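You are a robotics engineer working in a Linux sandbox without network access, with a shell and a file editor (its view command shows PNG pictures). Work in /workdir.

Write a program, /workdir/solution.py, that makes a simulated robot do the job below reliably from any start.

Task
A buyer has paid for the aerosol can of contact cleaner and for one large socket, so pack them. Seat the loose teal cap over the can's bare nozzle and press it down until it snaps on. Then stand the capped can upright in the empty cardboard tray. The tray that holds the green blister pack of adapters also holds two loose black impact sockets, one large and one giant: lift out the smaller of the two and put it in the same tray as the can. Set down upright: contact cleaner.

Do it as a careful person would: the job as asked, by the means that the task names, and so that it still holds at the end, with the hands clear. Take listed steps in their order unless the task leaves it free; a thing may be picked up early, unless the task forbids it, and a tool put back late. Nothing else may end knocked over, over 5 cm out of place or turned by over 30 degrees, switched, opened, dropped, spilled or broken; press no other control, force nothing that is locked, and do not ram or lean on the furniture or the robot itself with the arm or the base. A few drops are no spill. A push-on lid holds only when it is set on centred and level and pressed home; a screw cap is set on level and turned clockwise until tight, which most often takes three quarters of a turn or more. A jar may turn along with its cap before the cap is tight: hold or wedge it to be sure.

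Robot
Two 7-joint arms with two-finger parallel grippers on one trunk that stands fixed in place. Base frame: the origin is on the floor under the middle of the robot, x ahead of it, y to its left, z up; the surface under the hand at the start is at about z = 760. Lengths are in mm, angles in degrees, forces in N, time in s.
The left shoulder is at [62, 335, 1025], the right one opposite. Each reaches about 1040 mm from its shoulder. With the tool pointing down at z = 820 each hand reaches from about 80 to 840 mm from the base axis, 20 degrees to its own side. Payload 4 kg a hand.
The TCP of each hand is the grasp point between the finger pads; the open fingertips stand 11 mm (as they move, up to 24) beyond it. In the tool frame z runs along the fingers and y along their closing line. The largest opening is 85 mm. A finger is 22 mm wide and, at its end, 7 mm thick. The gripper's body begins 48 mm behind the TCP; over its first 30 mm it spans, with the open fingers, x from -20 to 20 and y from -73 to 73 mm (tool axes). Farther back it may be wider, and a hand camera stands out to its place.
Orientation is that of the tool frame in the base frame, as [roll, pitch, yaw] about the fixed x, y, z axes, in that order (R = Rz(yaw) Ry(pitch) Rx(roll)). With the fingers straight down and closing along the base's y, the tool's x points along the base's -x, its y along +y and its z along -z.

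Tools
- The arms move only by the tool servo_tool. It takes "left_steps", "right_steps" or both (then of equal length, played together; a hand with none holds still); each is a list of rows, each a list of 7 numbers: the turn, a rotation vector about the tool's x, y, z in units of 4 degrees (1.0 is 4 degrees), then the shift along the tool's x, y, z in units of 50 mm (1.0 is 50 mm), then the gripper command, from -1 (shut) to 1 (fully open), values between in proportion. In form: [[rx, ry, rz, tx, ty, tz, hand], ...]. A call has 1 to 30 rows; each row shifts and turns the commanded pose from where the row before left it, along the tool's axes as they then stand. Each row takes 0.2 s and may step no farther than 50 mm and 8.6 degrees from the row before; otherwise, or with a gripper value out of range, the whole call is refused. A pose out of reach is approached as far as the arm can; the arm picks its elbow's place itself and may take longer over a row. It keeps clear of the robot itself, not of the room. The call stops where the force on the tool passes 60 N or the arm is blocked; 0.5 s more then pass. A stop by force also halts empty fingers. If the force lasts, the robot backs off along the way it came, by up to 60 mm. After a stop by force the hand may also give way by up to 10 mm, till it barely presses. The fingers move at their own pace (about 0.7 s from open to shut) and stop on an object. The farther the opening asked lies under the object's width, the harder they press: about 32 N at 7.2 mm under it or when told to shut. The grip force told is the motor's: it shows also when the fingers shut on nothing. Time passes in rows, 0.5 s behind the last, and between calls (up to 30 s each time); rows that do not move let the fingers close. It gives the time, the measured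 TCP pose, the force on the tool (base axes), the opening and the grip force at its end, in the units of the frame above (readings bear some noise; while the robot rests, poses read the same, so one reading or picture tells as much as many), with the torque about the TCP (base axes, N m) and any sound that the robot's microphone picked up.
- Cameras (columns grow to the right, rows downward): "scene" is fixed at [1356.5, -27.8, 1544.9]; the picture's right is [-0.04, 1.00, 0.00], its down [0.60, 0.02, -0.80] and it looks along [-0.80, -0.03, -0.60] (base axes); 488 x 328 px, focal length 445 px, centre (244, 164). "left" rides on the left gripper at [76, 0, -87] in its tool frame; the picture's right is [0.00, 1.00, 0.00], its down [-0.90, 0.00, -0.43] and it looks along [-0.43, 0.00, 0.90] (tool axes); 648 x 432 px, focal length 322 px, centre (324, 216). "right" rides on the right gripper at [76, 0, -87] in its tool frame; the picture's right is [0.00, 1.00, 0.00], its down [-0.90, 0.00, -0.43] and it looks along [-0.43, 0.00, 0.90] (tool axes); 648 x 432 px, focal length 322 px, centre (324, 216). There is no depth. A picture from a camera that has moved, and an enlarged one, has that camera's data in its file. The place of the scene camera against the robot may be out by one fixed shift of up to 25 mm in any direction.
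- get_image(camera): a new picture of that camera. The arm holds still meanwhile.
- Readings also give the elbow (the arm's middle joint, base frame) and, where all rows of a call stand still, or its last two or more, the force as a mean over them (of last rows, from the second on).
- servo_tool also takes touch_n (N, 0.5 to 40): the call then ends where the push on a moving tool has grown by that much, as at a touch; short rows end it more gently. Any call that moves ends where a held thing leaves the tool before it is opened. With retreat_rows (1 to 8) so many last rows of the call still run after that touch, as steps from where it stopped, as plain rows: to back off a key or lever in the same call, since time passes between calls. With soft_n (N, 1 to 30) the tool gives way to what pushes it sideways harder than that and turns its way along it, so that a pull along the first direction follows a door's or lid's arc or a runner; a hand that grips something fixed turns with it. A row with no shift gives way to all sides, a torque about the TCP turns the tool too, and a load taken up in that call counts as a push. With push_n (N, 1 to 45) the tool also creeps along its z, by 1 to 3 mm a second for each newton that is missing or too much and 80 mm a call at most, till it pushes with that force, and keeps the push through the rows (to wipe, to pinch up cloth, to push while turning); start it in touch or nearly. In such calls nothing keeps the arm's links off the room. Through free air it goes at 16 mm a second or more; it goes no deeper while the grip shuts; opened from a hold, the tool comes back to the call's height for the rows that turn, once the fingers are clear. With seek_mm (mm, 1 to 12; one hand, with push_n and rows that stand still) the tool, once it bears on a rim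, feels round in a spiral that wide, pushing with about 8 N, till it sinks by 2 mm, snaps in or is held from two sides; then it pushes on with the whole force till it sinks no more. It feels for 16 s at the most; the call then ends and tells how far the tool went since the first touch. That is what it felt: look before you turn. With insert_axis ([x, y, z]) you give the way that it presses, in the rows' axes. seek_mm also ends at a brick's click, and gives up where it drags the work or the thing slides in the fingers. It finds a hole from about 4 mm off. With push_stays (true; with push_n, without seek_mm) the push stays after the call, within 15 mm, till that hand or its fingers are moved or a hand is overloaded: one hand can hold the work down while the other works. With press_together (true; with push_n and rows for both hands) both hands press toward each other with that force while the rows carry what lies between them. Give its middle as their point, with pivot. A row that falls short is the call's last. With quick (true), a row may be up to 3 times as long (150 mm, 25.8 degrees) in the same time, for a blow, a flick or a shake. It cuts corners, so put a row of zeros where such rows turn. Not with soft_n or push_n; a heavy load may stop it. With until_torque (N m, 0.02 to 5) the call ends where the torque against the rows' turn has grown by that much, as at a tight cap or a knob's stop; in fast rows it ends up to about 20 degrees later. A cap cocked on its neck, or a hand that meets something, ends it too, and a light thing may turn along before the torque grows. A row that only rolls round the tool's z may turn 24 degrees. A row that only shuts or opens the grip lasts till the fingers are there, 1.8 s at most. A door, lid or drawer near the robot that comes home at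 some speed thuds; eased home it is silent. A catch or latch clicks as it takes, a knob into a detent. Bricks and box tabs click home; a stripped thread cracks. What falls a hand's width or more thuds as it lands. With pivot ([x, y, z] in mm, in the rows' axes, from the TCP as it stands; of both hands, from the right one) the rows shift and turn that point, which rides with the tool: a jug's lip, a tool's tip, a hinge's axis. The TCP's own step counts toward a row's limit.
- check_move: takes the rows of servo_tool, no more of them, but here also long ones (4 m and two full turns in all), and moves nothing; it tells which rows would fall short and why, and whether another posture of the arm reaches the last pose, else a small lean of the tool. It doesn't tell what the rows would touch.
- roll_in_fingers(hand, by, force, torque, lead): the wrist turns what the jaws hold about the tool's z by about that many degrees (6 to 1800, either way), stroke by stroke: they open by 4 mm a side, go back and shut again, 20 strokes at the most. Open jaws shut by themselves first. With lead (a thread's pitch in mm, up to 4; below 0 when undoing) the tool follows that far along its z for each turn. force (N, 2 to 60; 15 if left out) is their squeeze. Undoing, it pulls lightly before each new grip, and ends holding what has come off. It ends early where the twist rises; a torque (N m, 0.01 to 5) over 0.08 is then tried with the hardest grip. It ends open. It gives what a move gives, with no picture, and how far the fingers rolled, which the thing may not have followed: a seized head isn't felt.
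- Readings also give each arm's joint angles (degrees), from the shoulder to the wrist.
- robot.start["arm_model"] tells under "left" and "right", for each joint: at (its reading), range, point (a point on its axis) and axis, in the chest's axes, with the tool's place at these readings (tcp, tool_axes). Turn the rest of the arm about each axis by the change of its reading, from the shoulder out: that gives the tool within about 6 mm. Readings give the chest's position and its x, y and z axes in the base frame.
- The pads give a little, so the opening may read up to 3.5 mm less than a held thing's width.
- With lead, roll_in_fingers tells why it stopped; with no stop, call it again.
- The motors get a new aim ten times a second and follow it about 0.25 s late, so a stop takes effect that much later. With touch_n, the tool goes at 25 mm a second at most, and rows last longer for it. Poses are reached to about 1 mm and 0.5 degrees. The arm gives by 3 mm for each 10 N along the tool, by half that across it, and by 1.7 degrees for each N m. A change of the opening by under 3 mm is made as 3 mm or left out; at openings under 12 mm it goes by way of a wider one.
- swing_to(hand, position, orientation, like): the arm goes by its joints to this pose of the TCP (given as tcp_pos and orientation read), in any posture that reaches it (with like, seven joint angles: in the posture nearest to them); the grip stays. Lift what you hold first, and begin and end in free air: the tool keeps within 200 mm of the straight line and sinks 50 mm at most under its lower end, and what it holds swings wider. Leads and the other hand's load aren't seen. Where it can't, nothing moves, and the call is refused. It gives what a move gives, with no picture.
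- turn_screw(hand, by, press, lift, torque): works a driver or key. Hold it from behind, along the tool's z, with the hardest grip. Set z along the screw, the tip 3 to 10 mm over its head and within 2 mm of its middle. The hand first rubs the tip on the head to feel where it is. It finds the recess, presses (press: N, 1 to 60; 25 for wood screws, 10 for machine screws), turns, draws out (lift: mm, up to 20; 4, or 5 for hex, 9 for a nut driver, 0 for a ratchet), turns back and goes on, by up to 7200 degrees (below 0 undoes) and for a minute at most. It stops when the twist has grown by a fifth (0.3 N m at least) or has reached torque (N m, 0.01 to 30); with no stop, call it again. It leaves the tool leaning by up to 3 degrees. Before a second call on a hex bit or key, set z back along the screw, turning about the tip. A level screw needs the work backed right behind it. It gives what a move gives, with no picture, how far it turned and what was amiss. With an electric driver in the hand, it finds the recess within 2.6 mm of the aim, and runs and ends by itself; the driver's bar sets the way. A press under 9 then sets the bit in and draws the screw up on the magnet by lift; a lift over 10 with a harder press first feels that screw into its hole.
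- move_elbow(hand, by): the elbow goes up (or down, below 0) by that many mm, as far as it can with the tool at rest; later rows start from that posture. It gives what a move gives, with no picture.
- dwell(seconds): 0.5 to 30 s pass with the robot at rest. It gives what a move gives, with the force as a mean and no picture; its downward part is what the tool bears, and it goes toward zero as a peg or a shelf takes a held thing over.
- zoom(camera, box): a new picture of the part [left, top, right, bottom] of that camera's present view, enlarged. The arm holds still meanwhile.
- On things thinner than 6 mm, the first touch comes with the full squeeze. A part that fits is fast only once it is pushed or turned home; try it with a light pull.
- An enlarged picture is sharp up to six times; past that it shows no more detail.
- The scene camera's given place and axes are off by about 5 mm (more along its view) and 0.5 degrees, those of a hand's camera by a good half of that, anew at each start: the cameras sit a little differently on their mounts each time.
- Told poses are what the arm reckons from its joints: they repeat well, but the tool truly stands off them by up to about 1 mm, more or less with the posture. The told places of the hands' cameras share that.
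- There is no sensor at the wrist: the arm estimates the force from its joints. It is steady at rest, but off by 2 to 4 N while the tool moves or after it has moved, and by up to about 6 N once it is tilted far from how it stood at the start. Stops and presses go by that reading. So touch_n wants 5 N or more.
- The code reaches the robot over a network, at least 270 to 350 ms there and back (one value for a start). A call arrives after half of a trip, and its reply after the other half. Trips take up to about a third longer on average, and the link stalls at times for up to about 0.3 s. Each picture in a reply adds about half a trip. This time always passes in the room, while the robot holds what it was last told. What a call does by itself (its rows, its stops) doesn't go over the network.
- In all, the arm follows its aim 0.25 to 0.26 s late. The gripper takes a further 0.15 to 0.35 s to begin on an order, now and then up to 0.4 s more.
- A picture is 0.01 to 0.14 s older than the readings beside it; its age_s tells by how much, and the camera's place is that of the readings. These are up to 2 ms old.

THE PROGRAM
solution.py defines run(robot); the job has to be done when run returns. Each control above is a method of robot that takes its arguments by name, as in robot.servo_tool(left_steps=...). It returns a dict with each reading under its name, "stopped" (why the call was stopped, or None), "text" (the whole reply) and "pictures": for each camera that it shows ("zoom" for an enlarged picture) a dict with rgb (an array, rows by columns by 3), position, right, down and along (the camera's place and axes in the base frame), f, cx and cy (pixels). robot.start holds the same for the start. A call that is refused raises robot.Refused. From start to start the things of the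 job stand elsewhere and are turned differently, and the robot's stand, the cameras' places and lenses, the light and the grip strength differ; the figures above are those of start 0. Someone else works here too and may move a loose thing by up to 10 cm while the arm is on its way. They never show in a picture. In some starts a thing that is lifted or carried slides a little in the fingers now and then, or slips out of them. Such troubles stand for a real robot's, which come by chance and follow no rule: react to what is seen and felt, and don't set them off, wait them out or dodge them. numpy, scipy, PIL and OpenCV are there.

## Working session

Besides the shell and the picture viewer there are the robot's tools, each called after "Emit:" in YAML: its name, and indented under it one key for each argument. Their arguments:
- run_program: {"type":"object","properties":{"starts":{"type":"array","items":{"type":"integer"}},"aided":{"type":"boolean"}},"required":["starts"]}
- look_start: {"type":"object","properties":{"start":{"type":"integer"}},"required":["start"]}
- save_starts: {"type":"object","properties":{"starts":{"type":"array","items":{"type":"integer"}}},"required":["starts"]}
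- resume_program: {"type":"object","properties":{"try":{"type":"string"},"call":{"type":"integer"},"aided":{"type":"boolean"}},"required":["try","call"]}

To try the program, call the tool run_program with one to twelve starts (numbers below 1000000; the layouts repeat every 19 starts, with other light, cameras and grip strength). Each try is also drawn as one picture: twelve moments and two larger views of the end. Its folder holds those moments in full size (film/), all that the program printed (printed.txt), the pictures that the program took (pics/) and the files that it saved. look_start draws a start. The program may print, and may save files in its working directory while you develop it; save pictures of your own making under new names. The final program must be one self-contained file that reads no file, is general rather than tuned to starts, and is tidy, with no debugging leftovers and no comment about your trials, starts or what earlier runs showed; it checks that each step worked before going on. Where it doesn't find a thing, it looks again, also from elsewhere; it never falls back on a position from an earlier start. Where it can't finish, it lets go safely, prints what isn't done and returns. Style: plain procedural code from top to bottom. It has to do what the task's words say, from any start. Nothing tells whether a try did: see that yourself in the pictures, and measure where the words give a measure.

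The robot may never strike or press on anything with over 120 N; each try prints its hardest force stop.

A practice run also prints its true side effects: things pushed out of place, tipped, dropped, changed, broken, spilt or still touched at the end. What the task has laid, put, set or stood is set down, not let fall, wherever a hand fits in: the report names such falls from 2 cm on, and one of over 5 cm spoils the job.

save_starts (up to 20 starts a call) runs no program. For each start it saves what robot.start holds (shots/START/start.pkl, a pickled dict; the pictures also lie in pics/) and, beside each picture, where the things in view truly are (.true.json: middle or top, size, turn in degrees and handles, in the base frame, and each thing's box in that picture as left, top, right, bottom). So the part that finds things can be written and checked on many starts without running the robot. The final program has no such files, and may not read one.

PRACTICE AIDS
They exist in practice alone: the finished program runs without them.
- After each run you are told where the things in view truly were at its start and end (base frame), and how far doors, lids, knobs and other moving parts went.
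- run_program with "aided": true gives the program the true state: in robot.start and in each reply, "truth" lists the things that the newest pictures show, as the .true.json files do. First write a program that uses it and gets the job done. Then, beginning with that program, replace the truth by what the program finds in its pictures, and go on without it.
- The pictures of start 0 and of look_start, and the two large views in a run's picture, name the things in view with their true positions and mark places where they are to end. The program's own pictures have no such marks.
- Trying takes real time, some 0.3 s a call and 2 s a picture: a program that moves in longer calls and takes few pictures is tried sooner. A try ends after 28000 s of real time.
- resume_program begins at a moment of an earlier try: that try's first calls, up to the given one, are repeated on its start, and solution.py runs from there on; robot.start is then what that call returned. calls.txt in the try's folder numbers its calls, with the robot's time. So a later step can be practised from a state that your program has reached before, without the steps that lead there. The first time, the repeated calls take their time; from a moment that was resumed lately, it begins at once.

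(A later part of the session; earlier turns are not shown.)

View /workdir/dev/m_left.png

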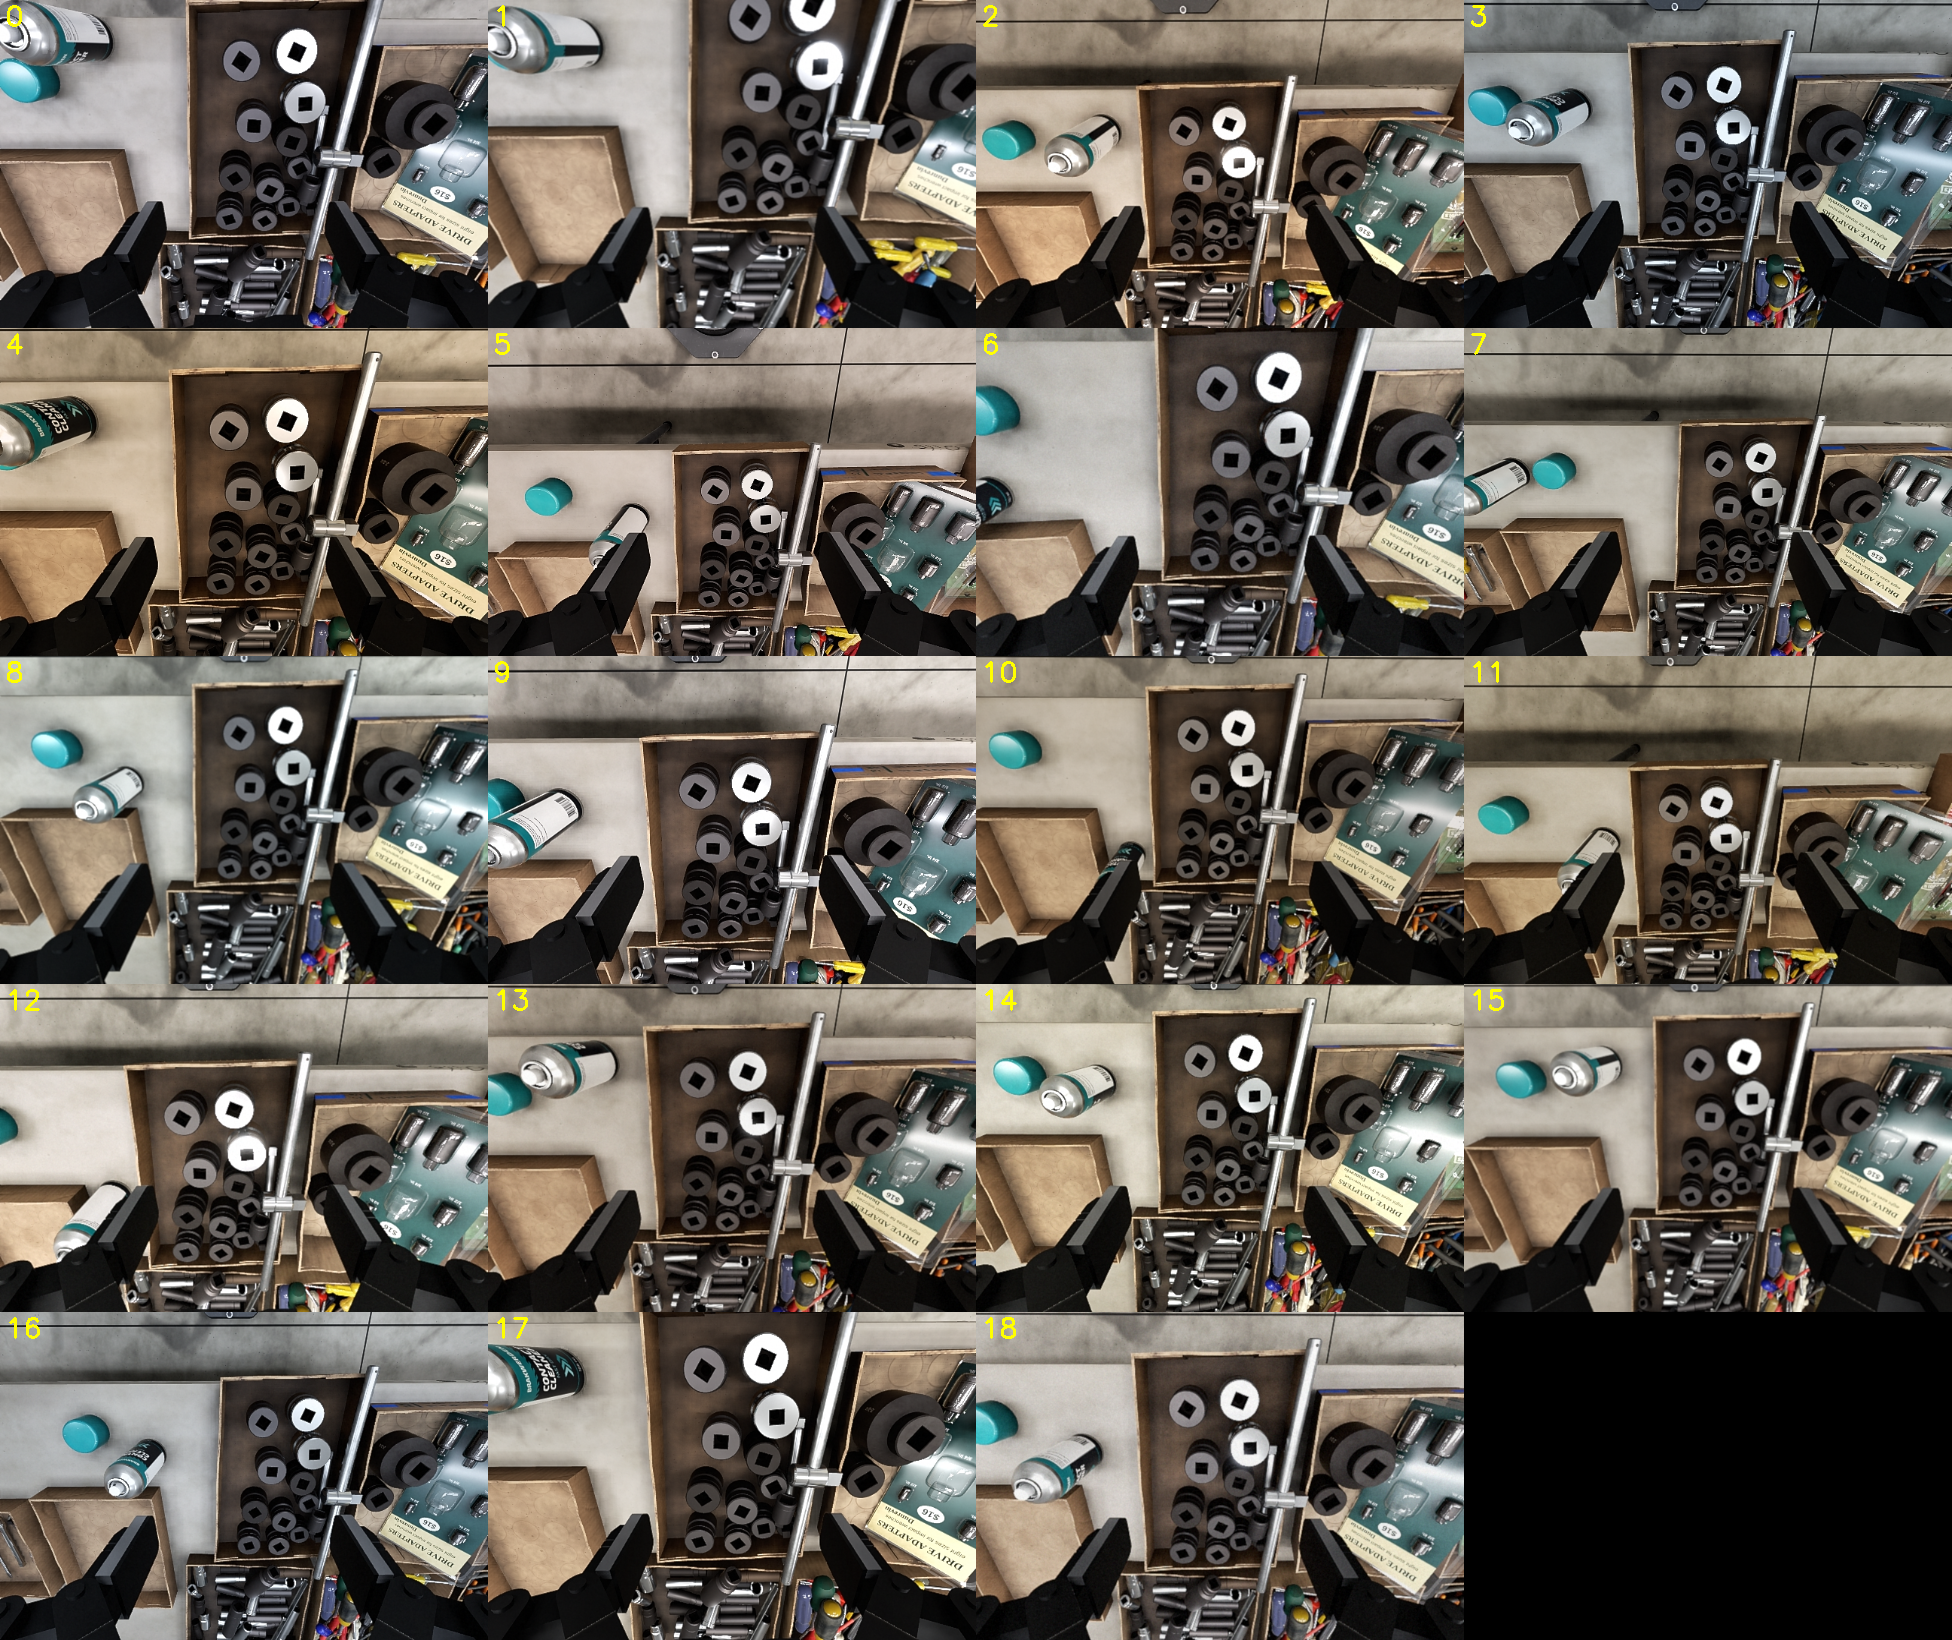

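View /workdir/dev/m_right.png

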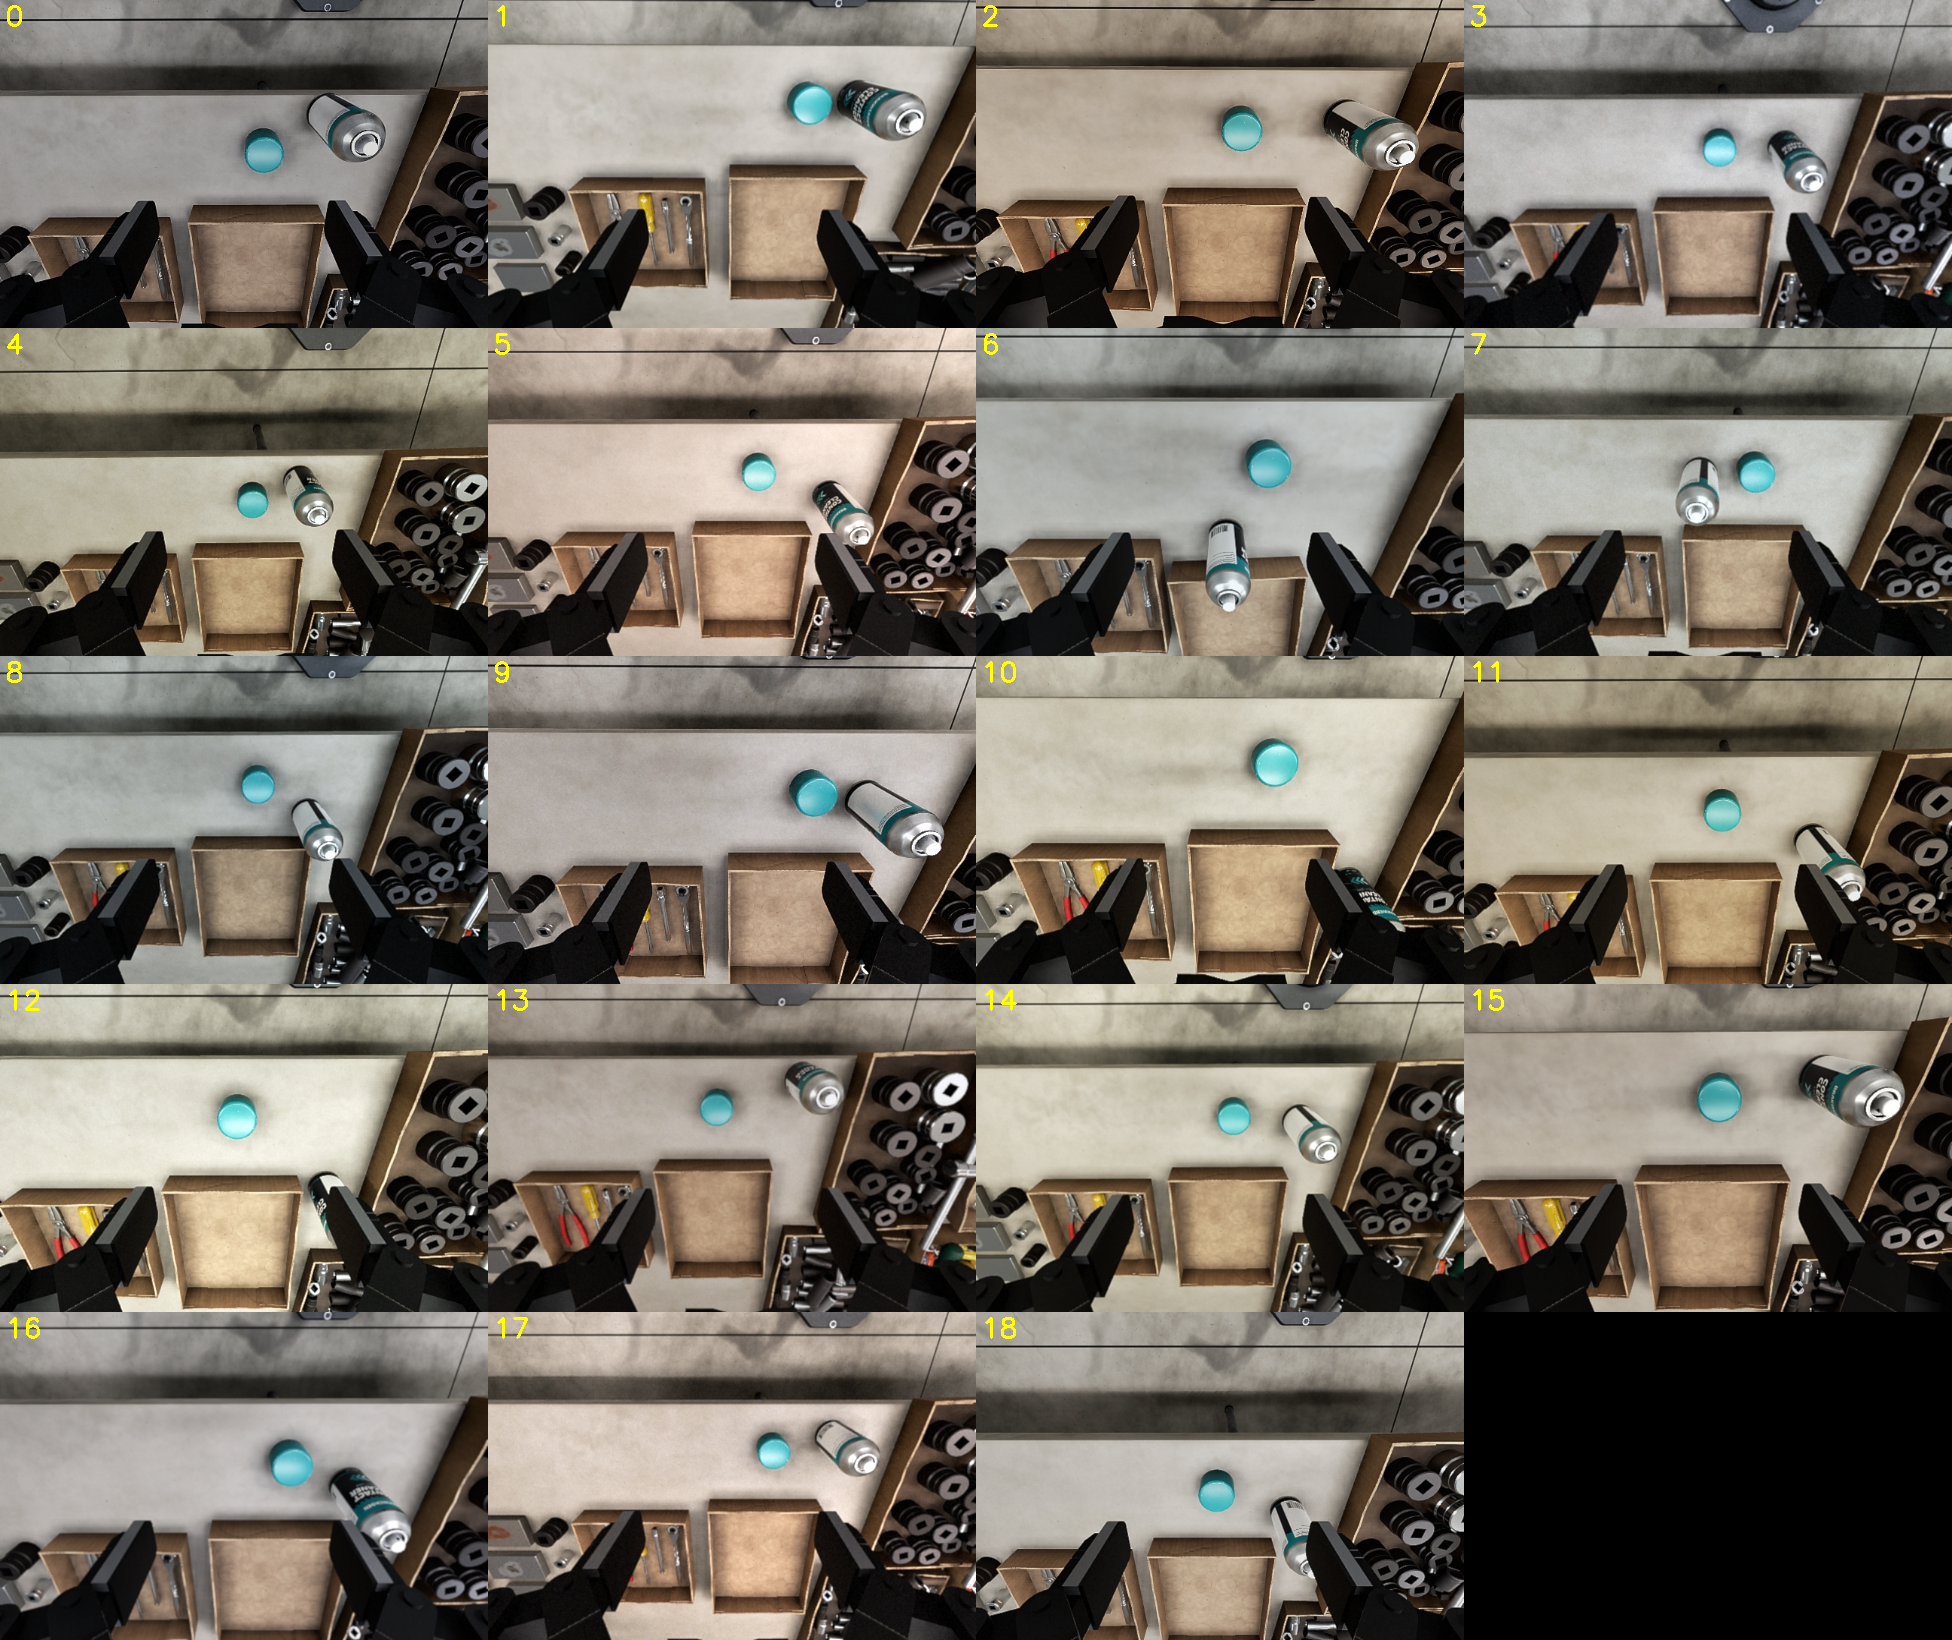

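```bash
cd /workdir; cat > dev/kin.py <<'E'
import pickle,numpy as np
from scipy.spatial.transform import Rotation as Rot
s=pickle.load(open('shots/0/start.pkl','rb'))
for h in ['left','right']:
    m=s['arm_model'][h]; P=np.array(m['point'])+[0,0,1024.9]
    print(h,P[1],np.linalg.norm(P[3]-P[1]),np.linalg.norm(P[5]-P[3]),np.linalg.norm(P[5]-(np.array(m['tcp'])+[0,0,1024.9])))
for i in range(19):
    s=pickle.load(open(f'shots/{i}/start.pkl','rb'))
    print(i,s['left_joint angles'],s['right_joint angles'])
import json
for i in [2,4,11]:
  for c in ['scene','left']:
    for x in json.load(open(f'shots/{i}/pics/000_{c}.true.json'))['things']:
        if x['name'] in('giant impact socket','extension bar'): print(i,x)
E
python3 dev/kin.py
cat > solution.py <<'E'
import numpy as np, pickle
from scipy.spatial.transform import Rotation as Rot

def pose(r,h):
    return np.array(r[h+'_tcp_pos'],float), Rot.from_euler('xyz',r[h+'_orientation'],degrees=True).as_matrix()
def ori(yaw=0,tilt=0):
    return Rot.from_euler('z',yaw,degrees=True).as_matrix()@Rot.from_euler('y',-tilt,degrees=True).as_matrix()@np.diag([-1.,1,-1])
def rows(p0,R0,p1,R1,g,step=40,turn=8):
    rv=Rot.from_matrix(R0.T@R1).as_rotvec()
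    n=int(max(1,np.ceil(np.linalg.norm(p1-p0)/step),np.ceil(np.degrees(np.linalg.norm(rv))/turn)))
    out=[];R=R0
    for k in range(n):
        out.append([*(np.degrees(rv)/n/4),*(R.T@(p1-p0)/n/50),g])
        R=R@Rot.from_rotvec(rv/n).as_matrix()
    return [[float(v) for v in r] for r in out]
def run(robot):
    st={'r':robot.start}
    def go(h,p,R,g=1,**k):
        p0,R0=pose(st['r'],h)
        rs=rows(p0,R0,np.array(p,float),R,g)
        for i in range(0,len(rs),30):
            st['r']=robot.servo_tool(**{h+'_steps':rs[i:i+30]},**k)
        p1,R1=pose(st['r'],h)
        print('go',h,np.round(p,1),'err',np.round(p1-p,1),np.round(np.degrees(Rot.from_matrix(R.T@R1).as_rotvec()),2),list(st['r'].get('pictures',{})),st['r'][h+'_joint angles'],st['r']['stopped'])
    T={t['name']:t for t in robot.start['truth']}
    can=np.array(T['contact cleaner can']['centre']);lid=np.array(T['lid']['centre']);so=np.array(T['large impact socket']['centre'])
    go('right',[lid[0],lid[1],1000],ori())
    print(st['r']['text']); print(st['r'].keys())
    go('right',[lid[0],lid[1],860],ori())
    r=robot.get_image(camera='right'); print(r['text'],r.keys())
    go('right',[lid[0],lid[1],1000],ori())
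    go('right',[can[0],can[1],1000],ori())
    go('right',[can[0],can[1],960],ori())
    r=robot.zoom(camera='right',box=[216,140,432,284]); print(r['text'],{k:v for k,v in r['pictures']['zoom'].items() if k!='rgb'},r['pictures']['zoom']['rgb'].shape)
    go('right',[can[0],can[1],1000],ori())
    go('right',[can[0],can[1],1000],ori(90))
    go('right',[can[0],can[1],1000],ori(0))
    go('right',[can[0],can[1],1000],ori(-90))
    go('right',[can[0],can[1],1000],ori(0))
    go('right',[700,-310,1000],ori(0,20))
    go('left',[so[0],so[1],1000],ori())
    go('left',[so[0],so[1],900],ori())
    go('left',[so[0]+60,so[1],950],ori())
    r=robot.zoom(camera='scene',box=[150,120,250,220])
    r=robot.zoom(camera='scene',box=[350,180,460,280])
E
```

```text
left [  62.4  334.8 1024.9] 420.7304600334993 314.47411658195335 309.50006462034867
right [  64.6 -327.3 1024.9] 420.7994890681309 314.355435772948 309.50006462034867
0 [26.5, 37.2, -11.2, 45.7, 6.8, 97.6, 145.4] [120.7, -39.8, 76.9, 93.8, 38.8, 95.3, 136.8]
1 [30.4, 39.4, -7.1, 43.5, 4.5, 97.3, 144.7] [29.3, 17.9, 61.9, 81.1, -15.8, 90.2, -148.7]
2 [2.0, 17.0, -33.7, 75.2, 9.3, 90.6, 145.6] [-40.7, 33.9, -82.5, 84.1, 33.5, 90.6, 140.2]
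3 [8.7, 17.3, -26.7, 70.8, 7.7, 93.5, 146.0] [117.9, -30.7, 67.6, 91.8, 28.6, 99.7, 131.6]
4 [27.7, 40.8, -16.2, 46.0, 10.5, 94.3, 140.7] [64.9, 12.7, 89.7, 85.0, -12.8, 94.7, -156.3]
5 [42.0, 12.5, 2.6, 76.6, -0.6, 90.9, 140.6] [114.2, -30.6, 78.5, 84.6, 30.5, 100.5, 148.6]
6 [31.4, 41.9, -10.2, 42.5, 6.8, 96.0, 141.7] [29.5, 20.7, 60.5, 89.5, -18.2, 80.4, -147.5]
7 [35.3, 29.5, -6.6, 45.8, 3.3, 104.8, 139.8] [35.6, 22.4, 65.9, 79.6, -20.4, 90.8, -151.7]
8 [37.2, 32.1, -7.1, 41.3, 4.0, 106.7, 137.8] [67.1, 15.0, 97.3, 86.2, -15.0, 95.5, -151.0]
9 [-2.9, 21.7, -44.2, 82.6, 15.0, 81.9, 138.7] [45.3, 24.4, 77.6, 90.2, -23.9, 84.7, -146.4]
10 [30.5, 27.6, -12.6, 49.4, 6.0, 103.5, 139.7] [25.9, 18.2, 54.9, 88.9, -15.1, 80.6, -149.7]
11 [0.4, 17.8, -37.1, 74.0, 10.6, 91.6, 144.2] [-38.1, 33.9, -82.1, 80.7, 33.6, 93.4, 139.8]
12 [4.1, 20.9, -35.5, 80.6, 12.1, 82.4, 140.6] [-42.9, 33.5, -84.3, 84.4, 33.6, 91.5, 140.7]
13 [5.6, 18.4, -31.5, 75.2, 9.5, 88.9, 144.0] [-22.4, 11.1, -50.7, 77.6, 8.7, 95.1, 153.1]
14 [33.8, 29.3, -9.0, 46.4, 4.6, 104.6, 139.4] [67.5, 15.0, 98.5, 85.9, -14.8, 96.2, -150.4]
15 [34.1, 25.0, -1.8, 52.8, 0.8, 102.0, 144.5] [-49.3, 31.6, -83.2, 91.3, 31.6, 85.3, 144.5]
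16 [26.5, 25.5, -16.0, 54.6, 7.0, 100.6, 140.3] [124.1, -42.4, 77.7, 95.1, 41.5, 94.3, 133.4]
17 [26.5, 38.8, -14.5, 48.7, 9.1, 93.3, 142.6] [36.7, 12.8, 69.6, 78.3, -12.0, 97.0, -149.0]
18 [25.8, 38.4, -14.9, 44.0, 9.2, 98.5, 143.8] [116.6, -37.0, 76.7, 93.2, 36.1, 95.3, 140.7]
2 {'name': 'giant impact socket', 'centre': [561.0, 364.0, 806.0], 'size': [104.0, 104.0, 84.0], 'yaw': -122.0, 'tilt': 0, 'foot_top_z': [764.0, 848.0], 'box': [373, 191, 417, 233]}
2 {'name': 'giant impact socket', 'centre': [561.0, 364.0, 806.0], 'size': [104.0, 104.0, 84.0], 'yaw': -122.0, 'tilt': 0, 'foot_top_z': [764.0, 848.0], 'box': [433, 179, 520, 258]}
4 {'name': 'extension bar', 'centre': [694.0, 122.0, 774.0], 'size': [191.0, 22.0, 22.0], 'yaw': 178.0, 'tilt': 179, 'foot_top_z': [761.0, 786.0], 'box': [310, 131, 342, 162]}
4 {'name': 'extension bar', 'centre': [694.0, 122.0, 774.0], 'size': [191.0, 22.0, 22.0], 'yaw': 178.0, 'tilt': 179, 'foot_top_z': [761.0, 786.0], 'box': [403, 182, 429, 282]}
11 {'name': 'giant impact socket', 'centre': [611.0, 364.0, 806.0], 'size': [104.0, 104.0, 84.0], 'yaw': -122.0, 'tilt': 0, 'foot_top_z': [764.0, 848.0], 'box': [363, 140, 405, 180]}
11 {'name': 'giant impact socket', 'centre': [611.0, 364.0, 806.0], 'size': [104.0, 104.0, 84.0], 'yaw': -122.0, 'tilt': 0, 'foot_top_z': [764.0, 848.0], 'box': [428, 205, 511, 278]}
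```

Emit:
run_program:
  starts: [0]
  aided: true

```text
start 0: the program ran to its end; ended at 32 s after 18 calls; force stops 0; side effects: none; picture: runs/002_start0/film.png
truly, at the start (base frame, mm): contact cleaner can middle [451.0, -196.0, 841.0], turned 96.0 degrees; sold tray top [800.0, -310.0, 764.0], turned -90.0 degrees; large impact socket middle [637.0, 275.0, 792.0], turned -52.0 degrees; impact socket middle [570.0, 55.0, 796.0], turned -4.0 degrees; sliding t-bar middle [604.0, 184.0, 838.0], turned 175.0 degrees; lid middle [510.0, -300.0, 783.0], turned -90.0 degrees; sliding head middle [617.0, 183.0, 838.0], slid to 0.0 (shut -171.0, open 197.0); impact socket middle [480.0, 36.0, 794.0], turned -34.0 degrees; socket middle [537.0, 130.0, 796.0], turned -86.0 degrees; impact socket middle [597.0, 116.0, 795.0], turned -17.0 degrees; socket middle [468.0, 111.0, 794.0], turned -21.0 degrees; drive adapter middle [687.0, 151.0, 827.0], turned -6.0 degrees; impact socket middle [663.0, 24.0, 794.0], turned -57.0 degrees; heavy socket tray middle [601.0, 68.0, 790.0], turned -90.0 degrees; impact socket middle [687.0, 86.0, 794.0], turned -26.0 degrees; impact socket middle [648.0, 136.0, 790.0], turned -59.0 degrees
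truly, at the end (base frame, mm): contact cleaner can middle [451.0, -196.0, 841.0], turned 96.0 degrees; sold tray top [800.0, -310.0, 764.0], turned -90.0 degrees; large impact socket middle [637.0, 275.0, 792.0], turned -52.0 degrees; sliding head middle [617.0, 183.0, 838.0], slid to 0.0 (shut -171.0, open 197.0); sliding t-bar middle [604.0, 184.0, 838.0], turned 175.0 degrees; drive adapter middle [687.0, 151.0, 827.0], turned -6.0 degrees; drive adapter middle [726.0, 163.0, 810.0], turned -77.0 degrees; flat screwdriver middle [897.0, 232.0, 841.0], turned 3.0 degrees; impact socket tray middle [619.0, 348.0, 804.0], turned -90.0 degrees; flat screwdriver middle [834.0, 414.0, 842.0], turned 79.0 degrees; flat screwdriver middle [917.0, 235.0, 873.0], turned 3.0 degrees; giant impact socket middle [561.0, 314.0, 806.0], turned -122.0 degrees; extension bar middle [644.0, 172.0, 774.0], turned 178.0 degrees; adapter set pack middle [623.0, 408.0, 846.0], turned -103.0 degrees; impact socket middle [648.0, 136.0, 790.0], turned -59.0 degrees; impact socket middle [729.0, 124.0, 789.0], turned -77.0 degrees
truly, parts that move: sliding head slides from -171 (shut) to 197 (open) mm: 0 at the start, 0 to 0 on the way, 0 at the end
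[350.0, -60.0]
chest position: [-0.0, 0.1, 1024.9]
chest axes: [[1.0, 0.0001, 0.0], [-0.0001, 1.0, -0.0001], [0.0, 0.0001, 1.0]]
dict_keys(['stopped', 'text', 'clock', 'left_tcp_pos', 'left_orientation', 'left_wrist_force', 'left_moment', 'left_finger_gap', 'left_grasp_force', 'left_joint angles', 'left_elbow', 'right_tcp_pos', 'right_orientation', 'right_wrist_force', 'right_moment', 'right_finger_gap', 'right_grasp_force', 'right_joint angles', 'right_elbow', "right joints allow a turn about the tool's z of", 'chest position', 'chest axes', 'truth', 'pictures'])
go right [ 510. -300.  860.] err [ 0.9  0.2 -0.2] [-0.  -0.   0.1] [] [139.7, -57.9, 101.8, 102.6, 59.9, 73.4, 125.4] None
taken dict_keys(['stopped', 'text', 'taken', 'truth', 'pictures'])
go right [ 510. -300. 1000.] err [-0.9 -0.7  0.6] [-0.  -0.1 -0. ] [] [137.1, -47.8, 91.6, 90.0, 47.9, 88.6, 133.9] None
go right [ 451. -196. 1000.] err [-0.3  0.2 -0.2] [ 0.1 -0.1  0. ] [] [147.3, -42.4, 91.8, 97.0, 42.9, 83.7, 119.2] None
go right [ 451. -196.  960.] err [ 0.5  0.2 -0.5] [-0.  -0.   0.1] [] [148.3, -45.3, 94.5, 101.4, 46.3, 78.9, 116.5] None
3.00 times; it has an f, cx and cy of its own {'position': array([ 375.5, -196.1, 1047.6]), 'right': array([ 4.e-04,  1.e+00, -5.e-04]), 'down': array([ 9.025e-01, -2.000e-04,  4.307e-01]), 'along': array([ 4.307e-01, -7.000e-04, -9.025e-01]), 'f': 967.1, 'cx': 324.0, 'cy': 228.0, 'age_s': 0.039} (432, 648, 3)
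go right [ 451. -196. 1000.] err [-0.3 -0.5  0.5] [-0.1 -0.2 -0.3] [] [147.0, -42.9, 90.9, 97.0, 43.3, 84.0, 119.2] None
go right [ 451. -196. 1000.] err [-1.4 -0.1 -1. ] [-0.19 -0.11  8.6 ] [] [157.9, -72.3, 58.2, 96.8, 65.7, 117.4, 175.6] None
go right [ 451. -196. 1000.] err [-0.4 -0.1  0.8] [-0.  -0.   0.3] [] [148.5, -51.4, 81.5, 96.8, 50.7, 92.4, 110.7] None
go right [ 451. -196. 1000.] err [-0.2 -0.2 -0.7] [ 0.  -0.1  0.1] [] [148.3, -34.9, 102.0, 96.9, 35.1, 77.6, 37.4] None
go right [ 451. -196. 1000.] err [-0.3 -0.1  0.5] [-0.1 -0.3 -0.4] [] [148.5, -52.2, 80.5, 97.0, 51.5, 92.9, 110.5] None
go right [ 700 -310 1000] err [-0.2 -1.1 -1.2] [ 0.2  0.4 -0. ] [] [146.5, -61.2, 88.1, 73.5, 76.0, 85.1, 137.7] None
go left [ 637.  275. 1000.] err [-0.2  0.2  0.4] [0.2 0.1 0.1] [] [0.6, 40.1, -10.1, 57.4, 6.4, 83.1, 170.9] None
go left [637. 275. 900.] err [0.3 1.  0.3] [-0.  0. -0.] [] [0.0, 44.1, -10.5, 68.7, 7.9, 67.8, 169.5] None
go left [697. 275. 950.] err [-0.7 -0.2 -0.1] [-0.   0.1 -0. ] [] [1.3, 51.5, -10.4, 44.4, 8.1, 84.8, 171.4] None
```

```bash
cd /workdir; ls -R runs/002_start0; cat runs/002_start0/printed.txt | head -40; cat runs/002_start0/calls.txt | cut -c1-200; cat runs/002_start0/pics/*.true.json | head -5
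```

```text
runs/002_start0:
calls.txt
film
film.png
pics
printed.txt
solution.py

runs/002_start0/film:
00_0s.png
01_5s.png
02_5s.png
03_13s.png
04_13s.png
05_20s.png
06_20s.png
07_25s.png
08_25s.png
09_30s.png
10_30s.png
11_32s.png

runs/002_start0/pics:
000_left.json
000_left.png
000_right.json
000_right.png
000_scene.json
000_scene.png
003_right.json
003_right.png
008_zoom.json
008_zoom.png
022_zoom.json
022_zoom.png
023_zoom.json
023_zoom.png
go right [ 510. -300. 1000.] err [-0.5  1.  -0.1] [ 0.   0.2 -0. ] [] [137.7, -48.1, 91.8, 89.6, 48.0, 89.1, 133.7] None
clock: 1.3
left_tcp_pos: [541.8, 39.5, 1093.2]
left_orientation: [-180.0, 0.0, 180.0]
left_wrist_force: [-0.2, 0.3, 0.2]
left_moment: [-0.1, 0.0, 0.09]
left_finger_gap: 85.2
left_grasp_force: 0.0
left_joint angles: [26.6, 37.2, -11.2, 45.7, 6.8, 97.6, 145.4]
left_elbow: [289.1, 222.0, 1361.0]
right_tcp_pos: [509.5, -299.0, 999.9]
right_orientation: [-180.0, -0.2, -180.0]
right_wrist_force: [0.6, -0.5, -0.7]
right_moment: [-0.03, 0.25, 0.17]
right_finger_gap: 85.2
right_grasp_force: 0.0
right_joint angles: [137.7, -48.1, 91.8, 89.6, 48.0, 89.1, 133.7]
right_elbow: [297.1, -529.1, 1310.0]
right joints allow a turn about the tool's z of: [350.0, -60.0]
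chest position: [-0.0, 0.1, 1024.9]
chest axes: [[1.0, 0.0001, 0.0], [-0.0001, 1.0, -0.0001], [0.0, 0.0001, 1.0]]
dict_keys(['stopped', 'text', 'clock', 'left_tcp_pos', 'left_orientation', 'left_wrist_force', 'left_moment', 'left_finger_gap', 'left_grasp_force', 'left_joint angles', 'left_elbow', 'right_tcp_pos', 'right_orientation', 'right_wrist_force', 'right_moment', 'right_finger_gap', 'right_grasp_force', 'right_joint angles', 'right_elbow', "right joints allow a turn about the tool's z of", 'chest position', 'chest axes', 'truth', 'pictures'])
go right [ 510. -300.  860.] err [ 0.9  0.2 -0.2] [-0.  -0.   0.1] [] [139.7, -57.9, 101.8, 102.6, 59.9, 73.4, 125.4] None
taken dict_keys(['stopped', 'text', 'taken', 'truth', 'pictures'])
go right [ 510. -300. 1000.] err [-0.9 -0.7  0.6] [-0.  -0.1 -0. ] [] [137.1, -47.8, 91.6, 90.0, 47.9, 88.6, 133.9] None
go right [ 451. -196. 1000.] err [-0.3  0.2 -0.2] [ 0.1 -0.1  0. ] [] [147.3, -42.4, 91.8, 97.0, 42.9, 83.7, 119.2] None
go right [ 451. -196.  960.] err [ 0.5  0.2 -0.5] [-0.  -0.   0.1] [] [148.3, -45.3, 94.5, 101.4, 46.3, 78.9, 116.5] None
3.00 times; it has an f, cx and cy of its own {'position': array([ 375.5, -196.1, 1047.6]), 'right': array([ 4.e-04,  1.e+00, -5.e-04]), 'down': array([ 9.025e-01, -2.000e-04,  4.307e-01]), 'along': array([ 4.307e-01, -7.000e-04, -9.025e-01]), 'f': 967.1, 'cx': 324.0, 'cy': 228.0, 'age_s': 0.039} (432, 648, 3)
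go right [ 451. -196. 1000.] err [-0.3 -0.5  0.5] [-0.1 -0.2 -0.3] [] [147.0, -42.9, 90.9, 97.0, 43.3, 84.0, 119.2] None
go right [ 451. -196. 1000.] err [-1.4 -0.1 -1. ] [-0.19 -0.11  8.6 ] [] [157.9, -72.3, 58.2, 96.8, 65.7, 117.4, 175.6] None
go right [ 451. -196. 1000.] err [-0.4 -0.1  0.8] [-0.  -0.   0.3] [] [148.5, -51.4, 81.5, 96.8, 50.7, 92.4, 110.7] None
go right [ 451. -196. 1000.] err [-0.2 -0.2 -0.7] [ 0.  -0.1  0.1] [] [148.3, -34.9, 102.0, 96.9, 35.1, 77.6, 37.4] None
go right [ 451. -196. 1000.] err [-0.3 -0.1  0.5] [-0.1 -0.3 -0.4] [] [148.5, -52.2, 80.5, 97.0, 51.5, 92.9, 110.5] None
go right [ 700 -310 1000] err [-0.2 -1.1 -1.2] [ 0.2  0.4 -0. ] [] [146.5, -61.2, 88.1, 73.5, 76.0, 85.1, 137.7] None
go left [ 637.  275. 1000.] err [-0.2  0.2  0.4] [0.2 0.1 0.1] [] [0.6, 40.1, -10.1, 57.4, 6.4, 83.1, 170.9] None
go left [637. 275. 900.] err [0.3 1.  0.3] [-0.  0. -0.] [] [0.0, 44.1, -10.5, 68.7, 7.9, 67.8, 169.5] None
go left [697. 275. 950.] err [-0.7 -0.2 -0.1] [-0.   0.1 -0. ] [] [1.3, 51.5, -10.4, 44.4, 8.1, 84.8, 171.4] None
1 1.3 s servo_tool
2 3.0 s servo_tool
3 3.6 s get_image
4 5.4 s servo_tool
5 7.0 s servo_tool
6 8.1 s servo_tool
7 8.5 s zoom
8 10.0 s servo_tool
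9 13.3 s servo_tool
10 16.3 s servo_tool
11 19.6 s servo_tool
12 23.0 s servo_tool
13 25.4 s servo_tool
14 27.6 s servo_tool
15 29.2 s servo_tool
16 30.5 s servo_tool
17 30.9 s zoom
18 31.4 s zoomcat: 'runs/002_start0/pics/*.true.json': No such file or directory
```

View /workdir/runs/002_start0/film.png

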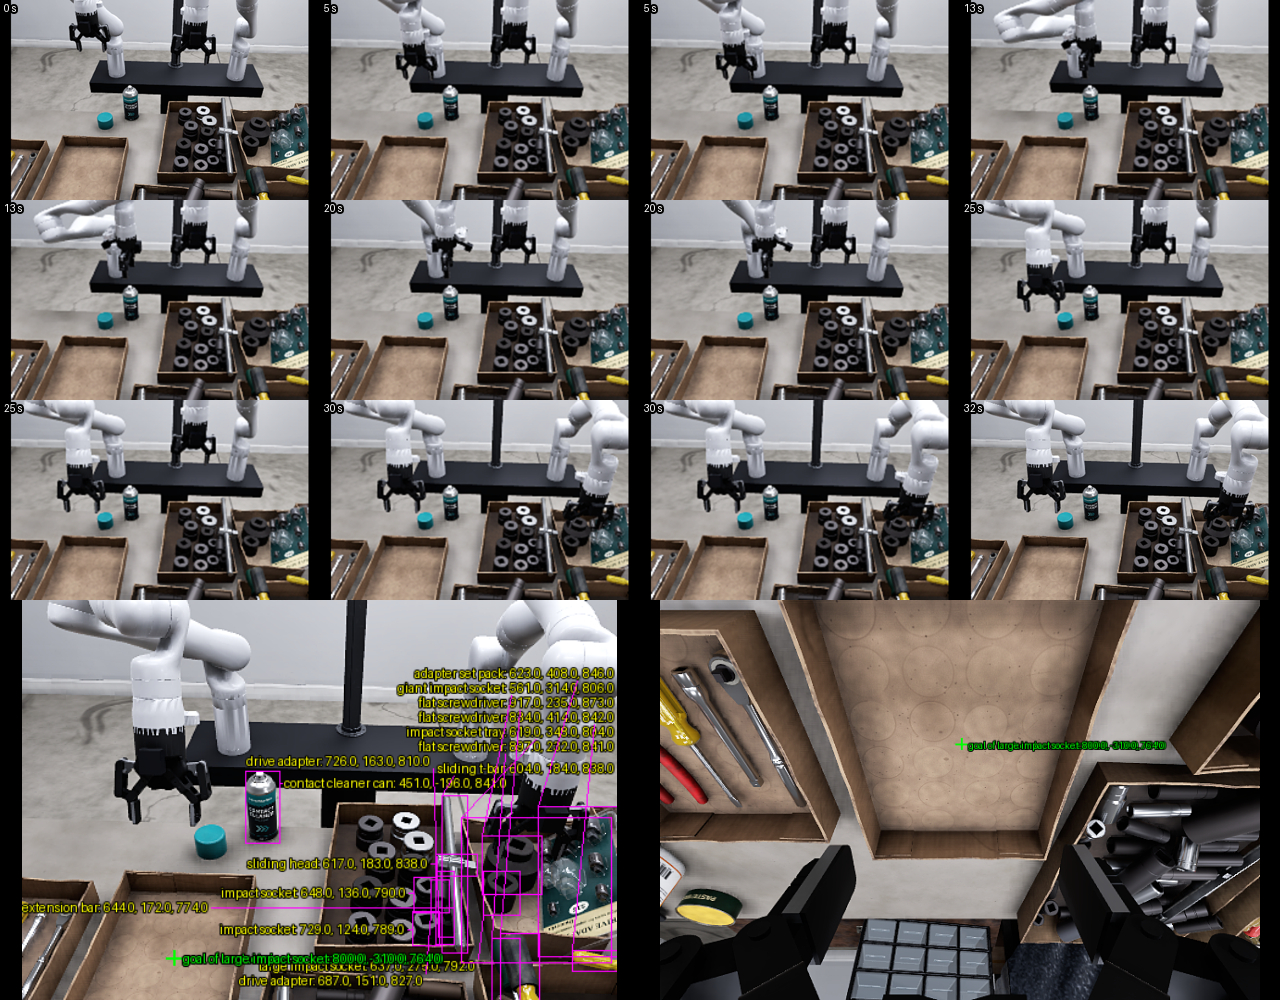

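```bash
cd /workdir; cat > dev/tile.py <<'E'
import sys,cv2,numpy as np,os
out=sys.argv[1]; n=int(sys.argv[2]); fs=sys.argv[3:]
W=int(os.environ.get('W',648)); H=W*2//3
ims=[]
for f in fs:
    im=cv2.imread(f); s=min(W/im.shape[1],H/im.shape[0]); im=cv2.resize(im,None,fx=s,fy=s,interpolation=cv2.INTER_AREA if s<1 else cv2.INTER_CUBIC)
    c=np.zeros((H,W,3),np.uint8); c[:min(H,im.shape[0]),:min(W,im.shape[1])]=im[:H,:W]
    cv2.putText(c,'/'.join(f.split('/')[-3::2])[-40:],(3,14),0,0.45,(0,255,255),1); ims.append(c)
while len(ims)%n: ims.append(ims[0]*0)
cv2.imwrite(out,np.vstack([np.hstack(ims[i:i+n]) for i in range(0,len(ims),n)]))
E
python3 dev/tile.py dev/t.png 2 runs/002_start0/pics/003_right.png runs/002_start0/pics/0*_zoom.png
```

```text
(no output)
```

View /workdir/dev/t.png

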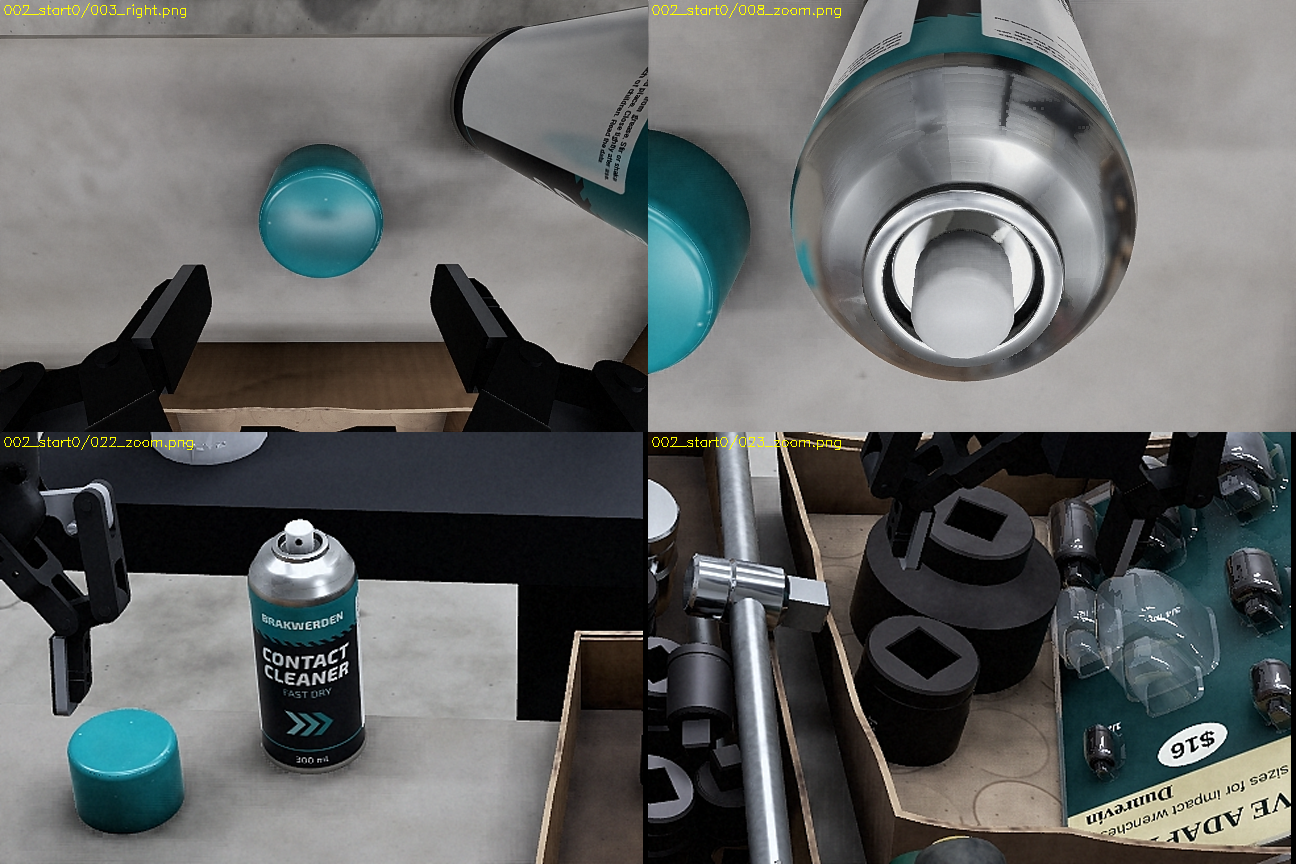

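```bash
cd /workdir; cat > dev/base.py <<'E'
import numpy as np, pickle
from scipy.spatial.transform import Rotation as Rot

def pose(r,h):
    return np.array(r[h+'_tcp_pos'],float), Rot.from_euler('xyz',r[h+'_orientation'],degrees=True).as_matrix()
def ori(yaw=0,tilt=0):
    return Rot.from_euler('z',yaw,degrees=True).as_matrix()@Rot.from_euler('y',-tilt,degrees=True).as_matrix()@np.diag([-1.,1,-1])
def rows(p0,R0,p1,R1,g,step=40,turn=8):
    rv=Rot.from_matrix(R0.T@R1).as_rotvec()
    n=int(max(1,np.ceil(np.linalg.norm(p1-p0)/step),np.ceil(np.degrees(np.linalg.norm(rv))/turn)))
    out=[];R=R0
    for k in range(n):
        out.append([*(np.degrees(rv)/n/4),*(R.T@(p1-p0)/n/50),g])
        R=R@Rot.from_rotvec(rv/n).as_matrix()
    return [[float(v) for v in r] for r in out]
st={'n':0}
def G(mm): return mm/42.5-1
def servo(h,rs,**k):
    robot=st['robot']
    for i in range(0,len(rs),30):
        r=st['r']=robot.servo_tool(**{h+'_steps':rs[i:i+30]},**k)
    extra=[l for l in r['text'].split('\n') if not l.startswith(('left','right','chest','clock'))]
    print('   t',r['clock'],r[h+'_tcp_pos'],r[h+'_orientation'],'F',r[h+'_wrist_force'],'gap',r[h+'_finger_gap'],r[h+'_grasp_force'],r['stopped'],extra)
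    return r
def go(h,p,R,g=1,step=40,**k):
    p0,R0=pose(st['r'],h)
    print('go',h,np.round(p,1))
    return servo(h,rows(p0,R0,np.array(p,float),R,g,step),**k)
def grip(h,g,n=5):
    print('grip',g)
    return servo(h,[[0,0,0,0,0,0,g]]*n)
def shot(c,tag,box=None):
    robot=st['robot']
    r=robot.zoom(camera=c,box=box) if box else robot.get_image(camera=c)
    pic=r['pictures']['zoom' if box else c]
    st['n']+=1
    pickle.dump(dict(pic=pic,truth=r.get('truth'),r={k:v for k,v in st['r'].items() if k not in('pictures',)}),open('s%02d_%s.pkl'%(st['n'],tag),'wb'))
    T={t['name']:t for t in r.get('truth',[])}
    for n in ['lid','contact cleaner can','large impact socket']:
        if n in T: print('     truth',n,T[n]['centre'],T[n]['tilt'],T[n]['foot_top_z'])
    return T
def init(robot):
    st['robot']=robot; st['r']=robot.start
    return {t['name']:t for t in robot.start.get('truth',[])}
E
cat dev/base.py > solution.py; cat >> solution.py <<'E'
def run(robot):
    T=init(robot)
    can=np.array(T['contact cleaner can']['centre']);lid=np.array(T['lid']['centre']);so=np.array(T['large impact socket']['centre'])
    go('left',[so[0]+76,so[1],1000],ori()); T=shot('left','sock')
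    for t in T.values(): print(t)
    go('left',[so[0],so[1],900],ori()); T=shot('left','sock')
    go('left',[so[0]-60,so[1]+60,1000],ori(0,10)); T=shot('left','sock')
    go('left',[450,100,1050],ori(-45,30))
    go('left',[can[0]+40,can[1]+180,930],ori(-100,60)); shot('left','side')
    go('right',[lid[0],lid[1],1000],ori())
    go('right',[lid[0],lid[1],793],ori(-30))
    grip('right',G(62)); shot('right','held')
    go('right',[lid[0],lid[1],980],ori(-30),G(62)); shot('right','held')
    go('right',[can[0],can[1],980],ori(-30),G(62)); shot('right','held'); shot('left','side')
    go('right',[can[0],can[1],945],ori(-30),G(62)); shot('left','side')
    go('right',[can[0],can[1],900],ori(-30),G(62),step=3,touch_n=6); shot('left','side')
    servo('right',[[0,0,0,0,0,0,G(62)]]*10,push_n=15); shot('left','side')
    servo('right',[[0,0,0,0,0,0,G(62)]]*10,push_n=35); shot('left','side')
    grip('right',1)
    go('right',[can[0],can[1],1000],ori(-30)); shot('left','side'); shot('right','capped')
E
```

```text
(no output)
```

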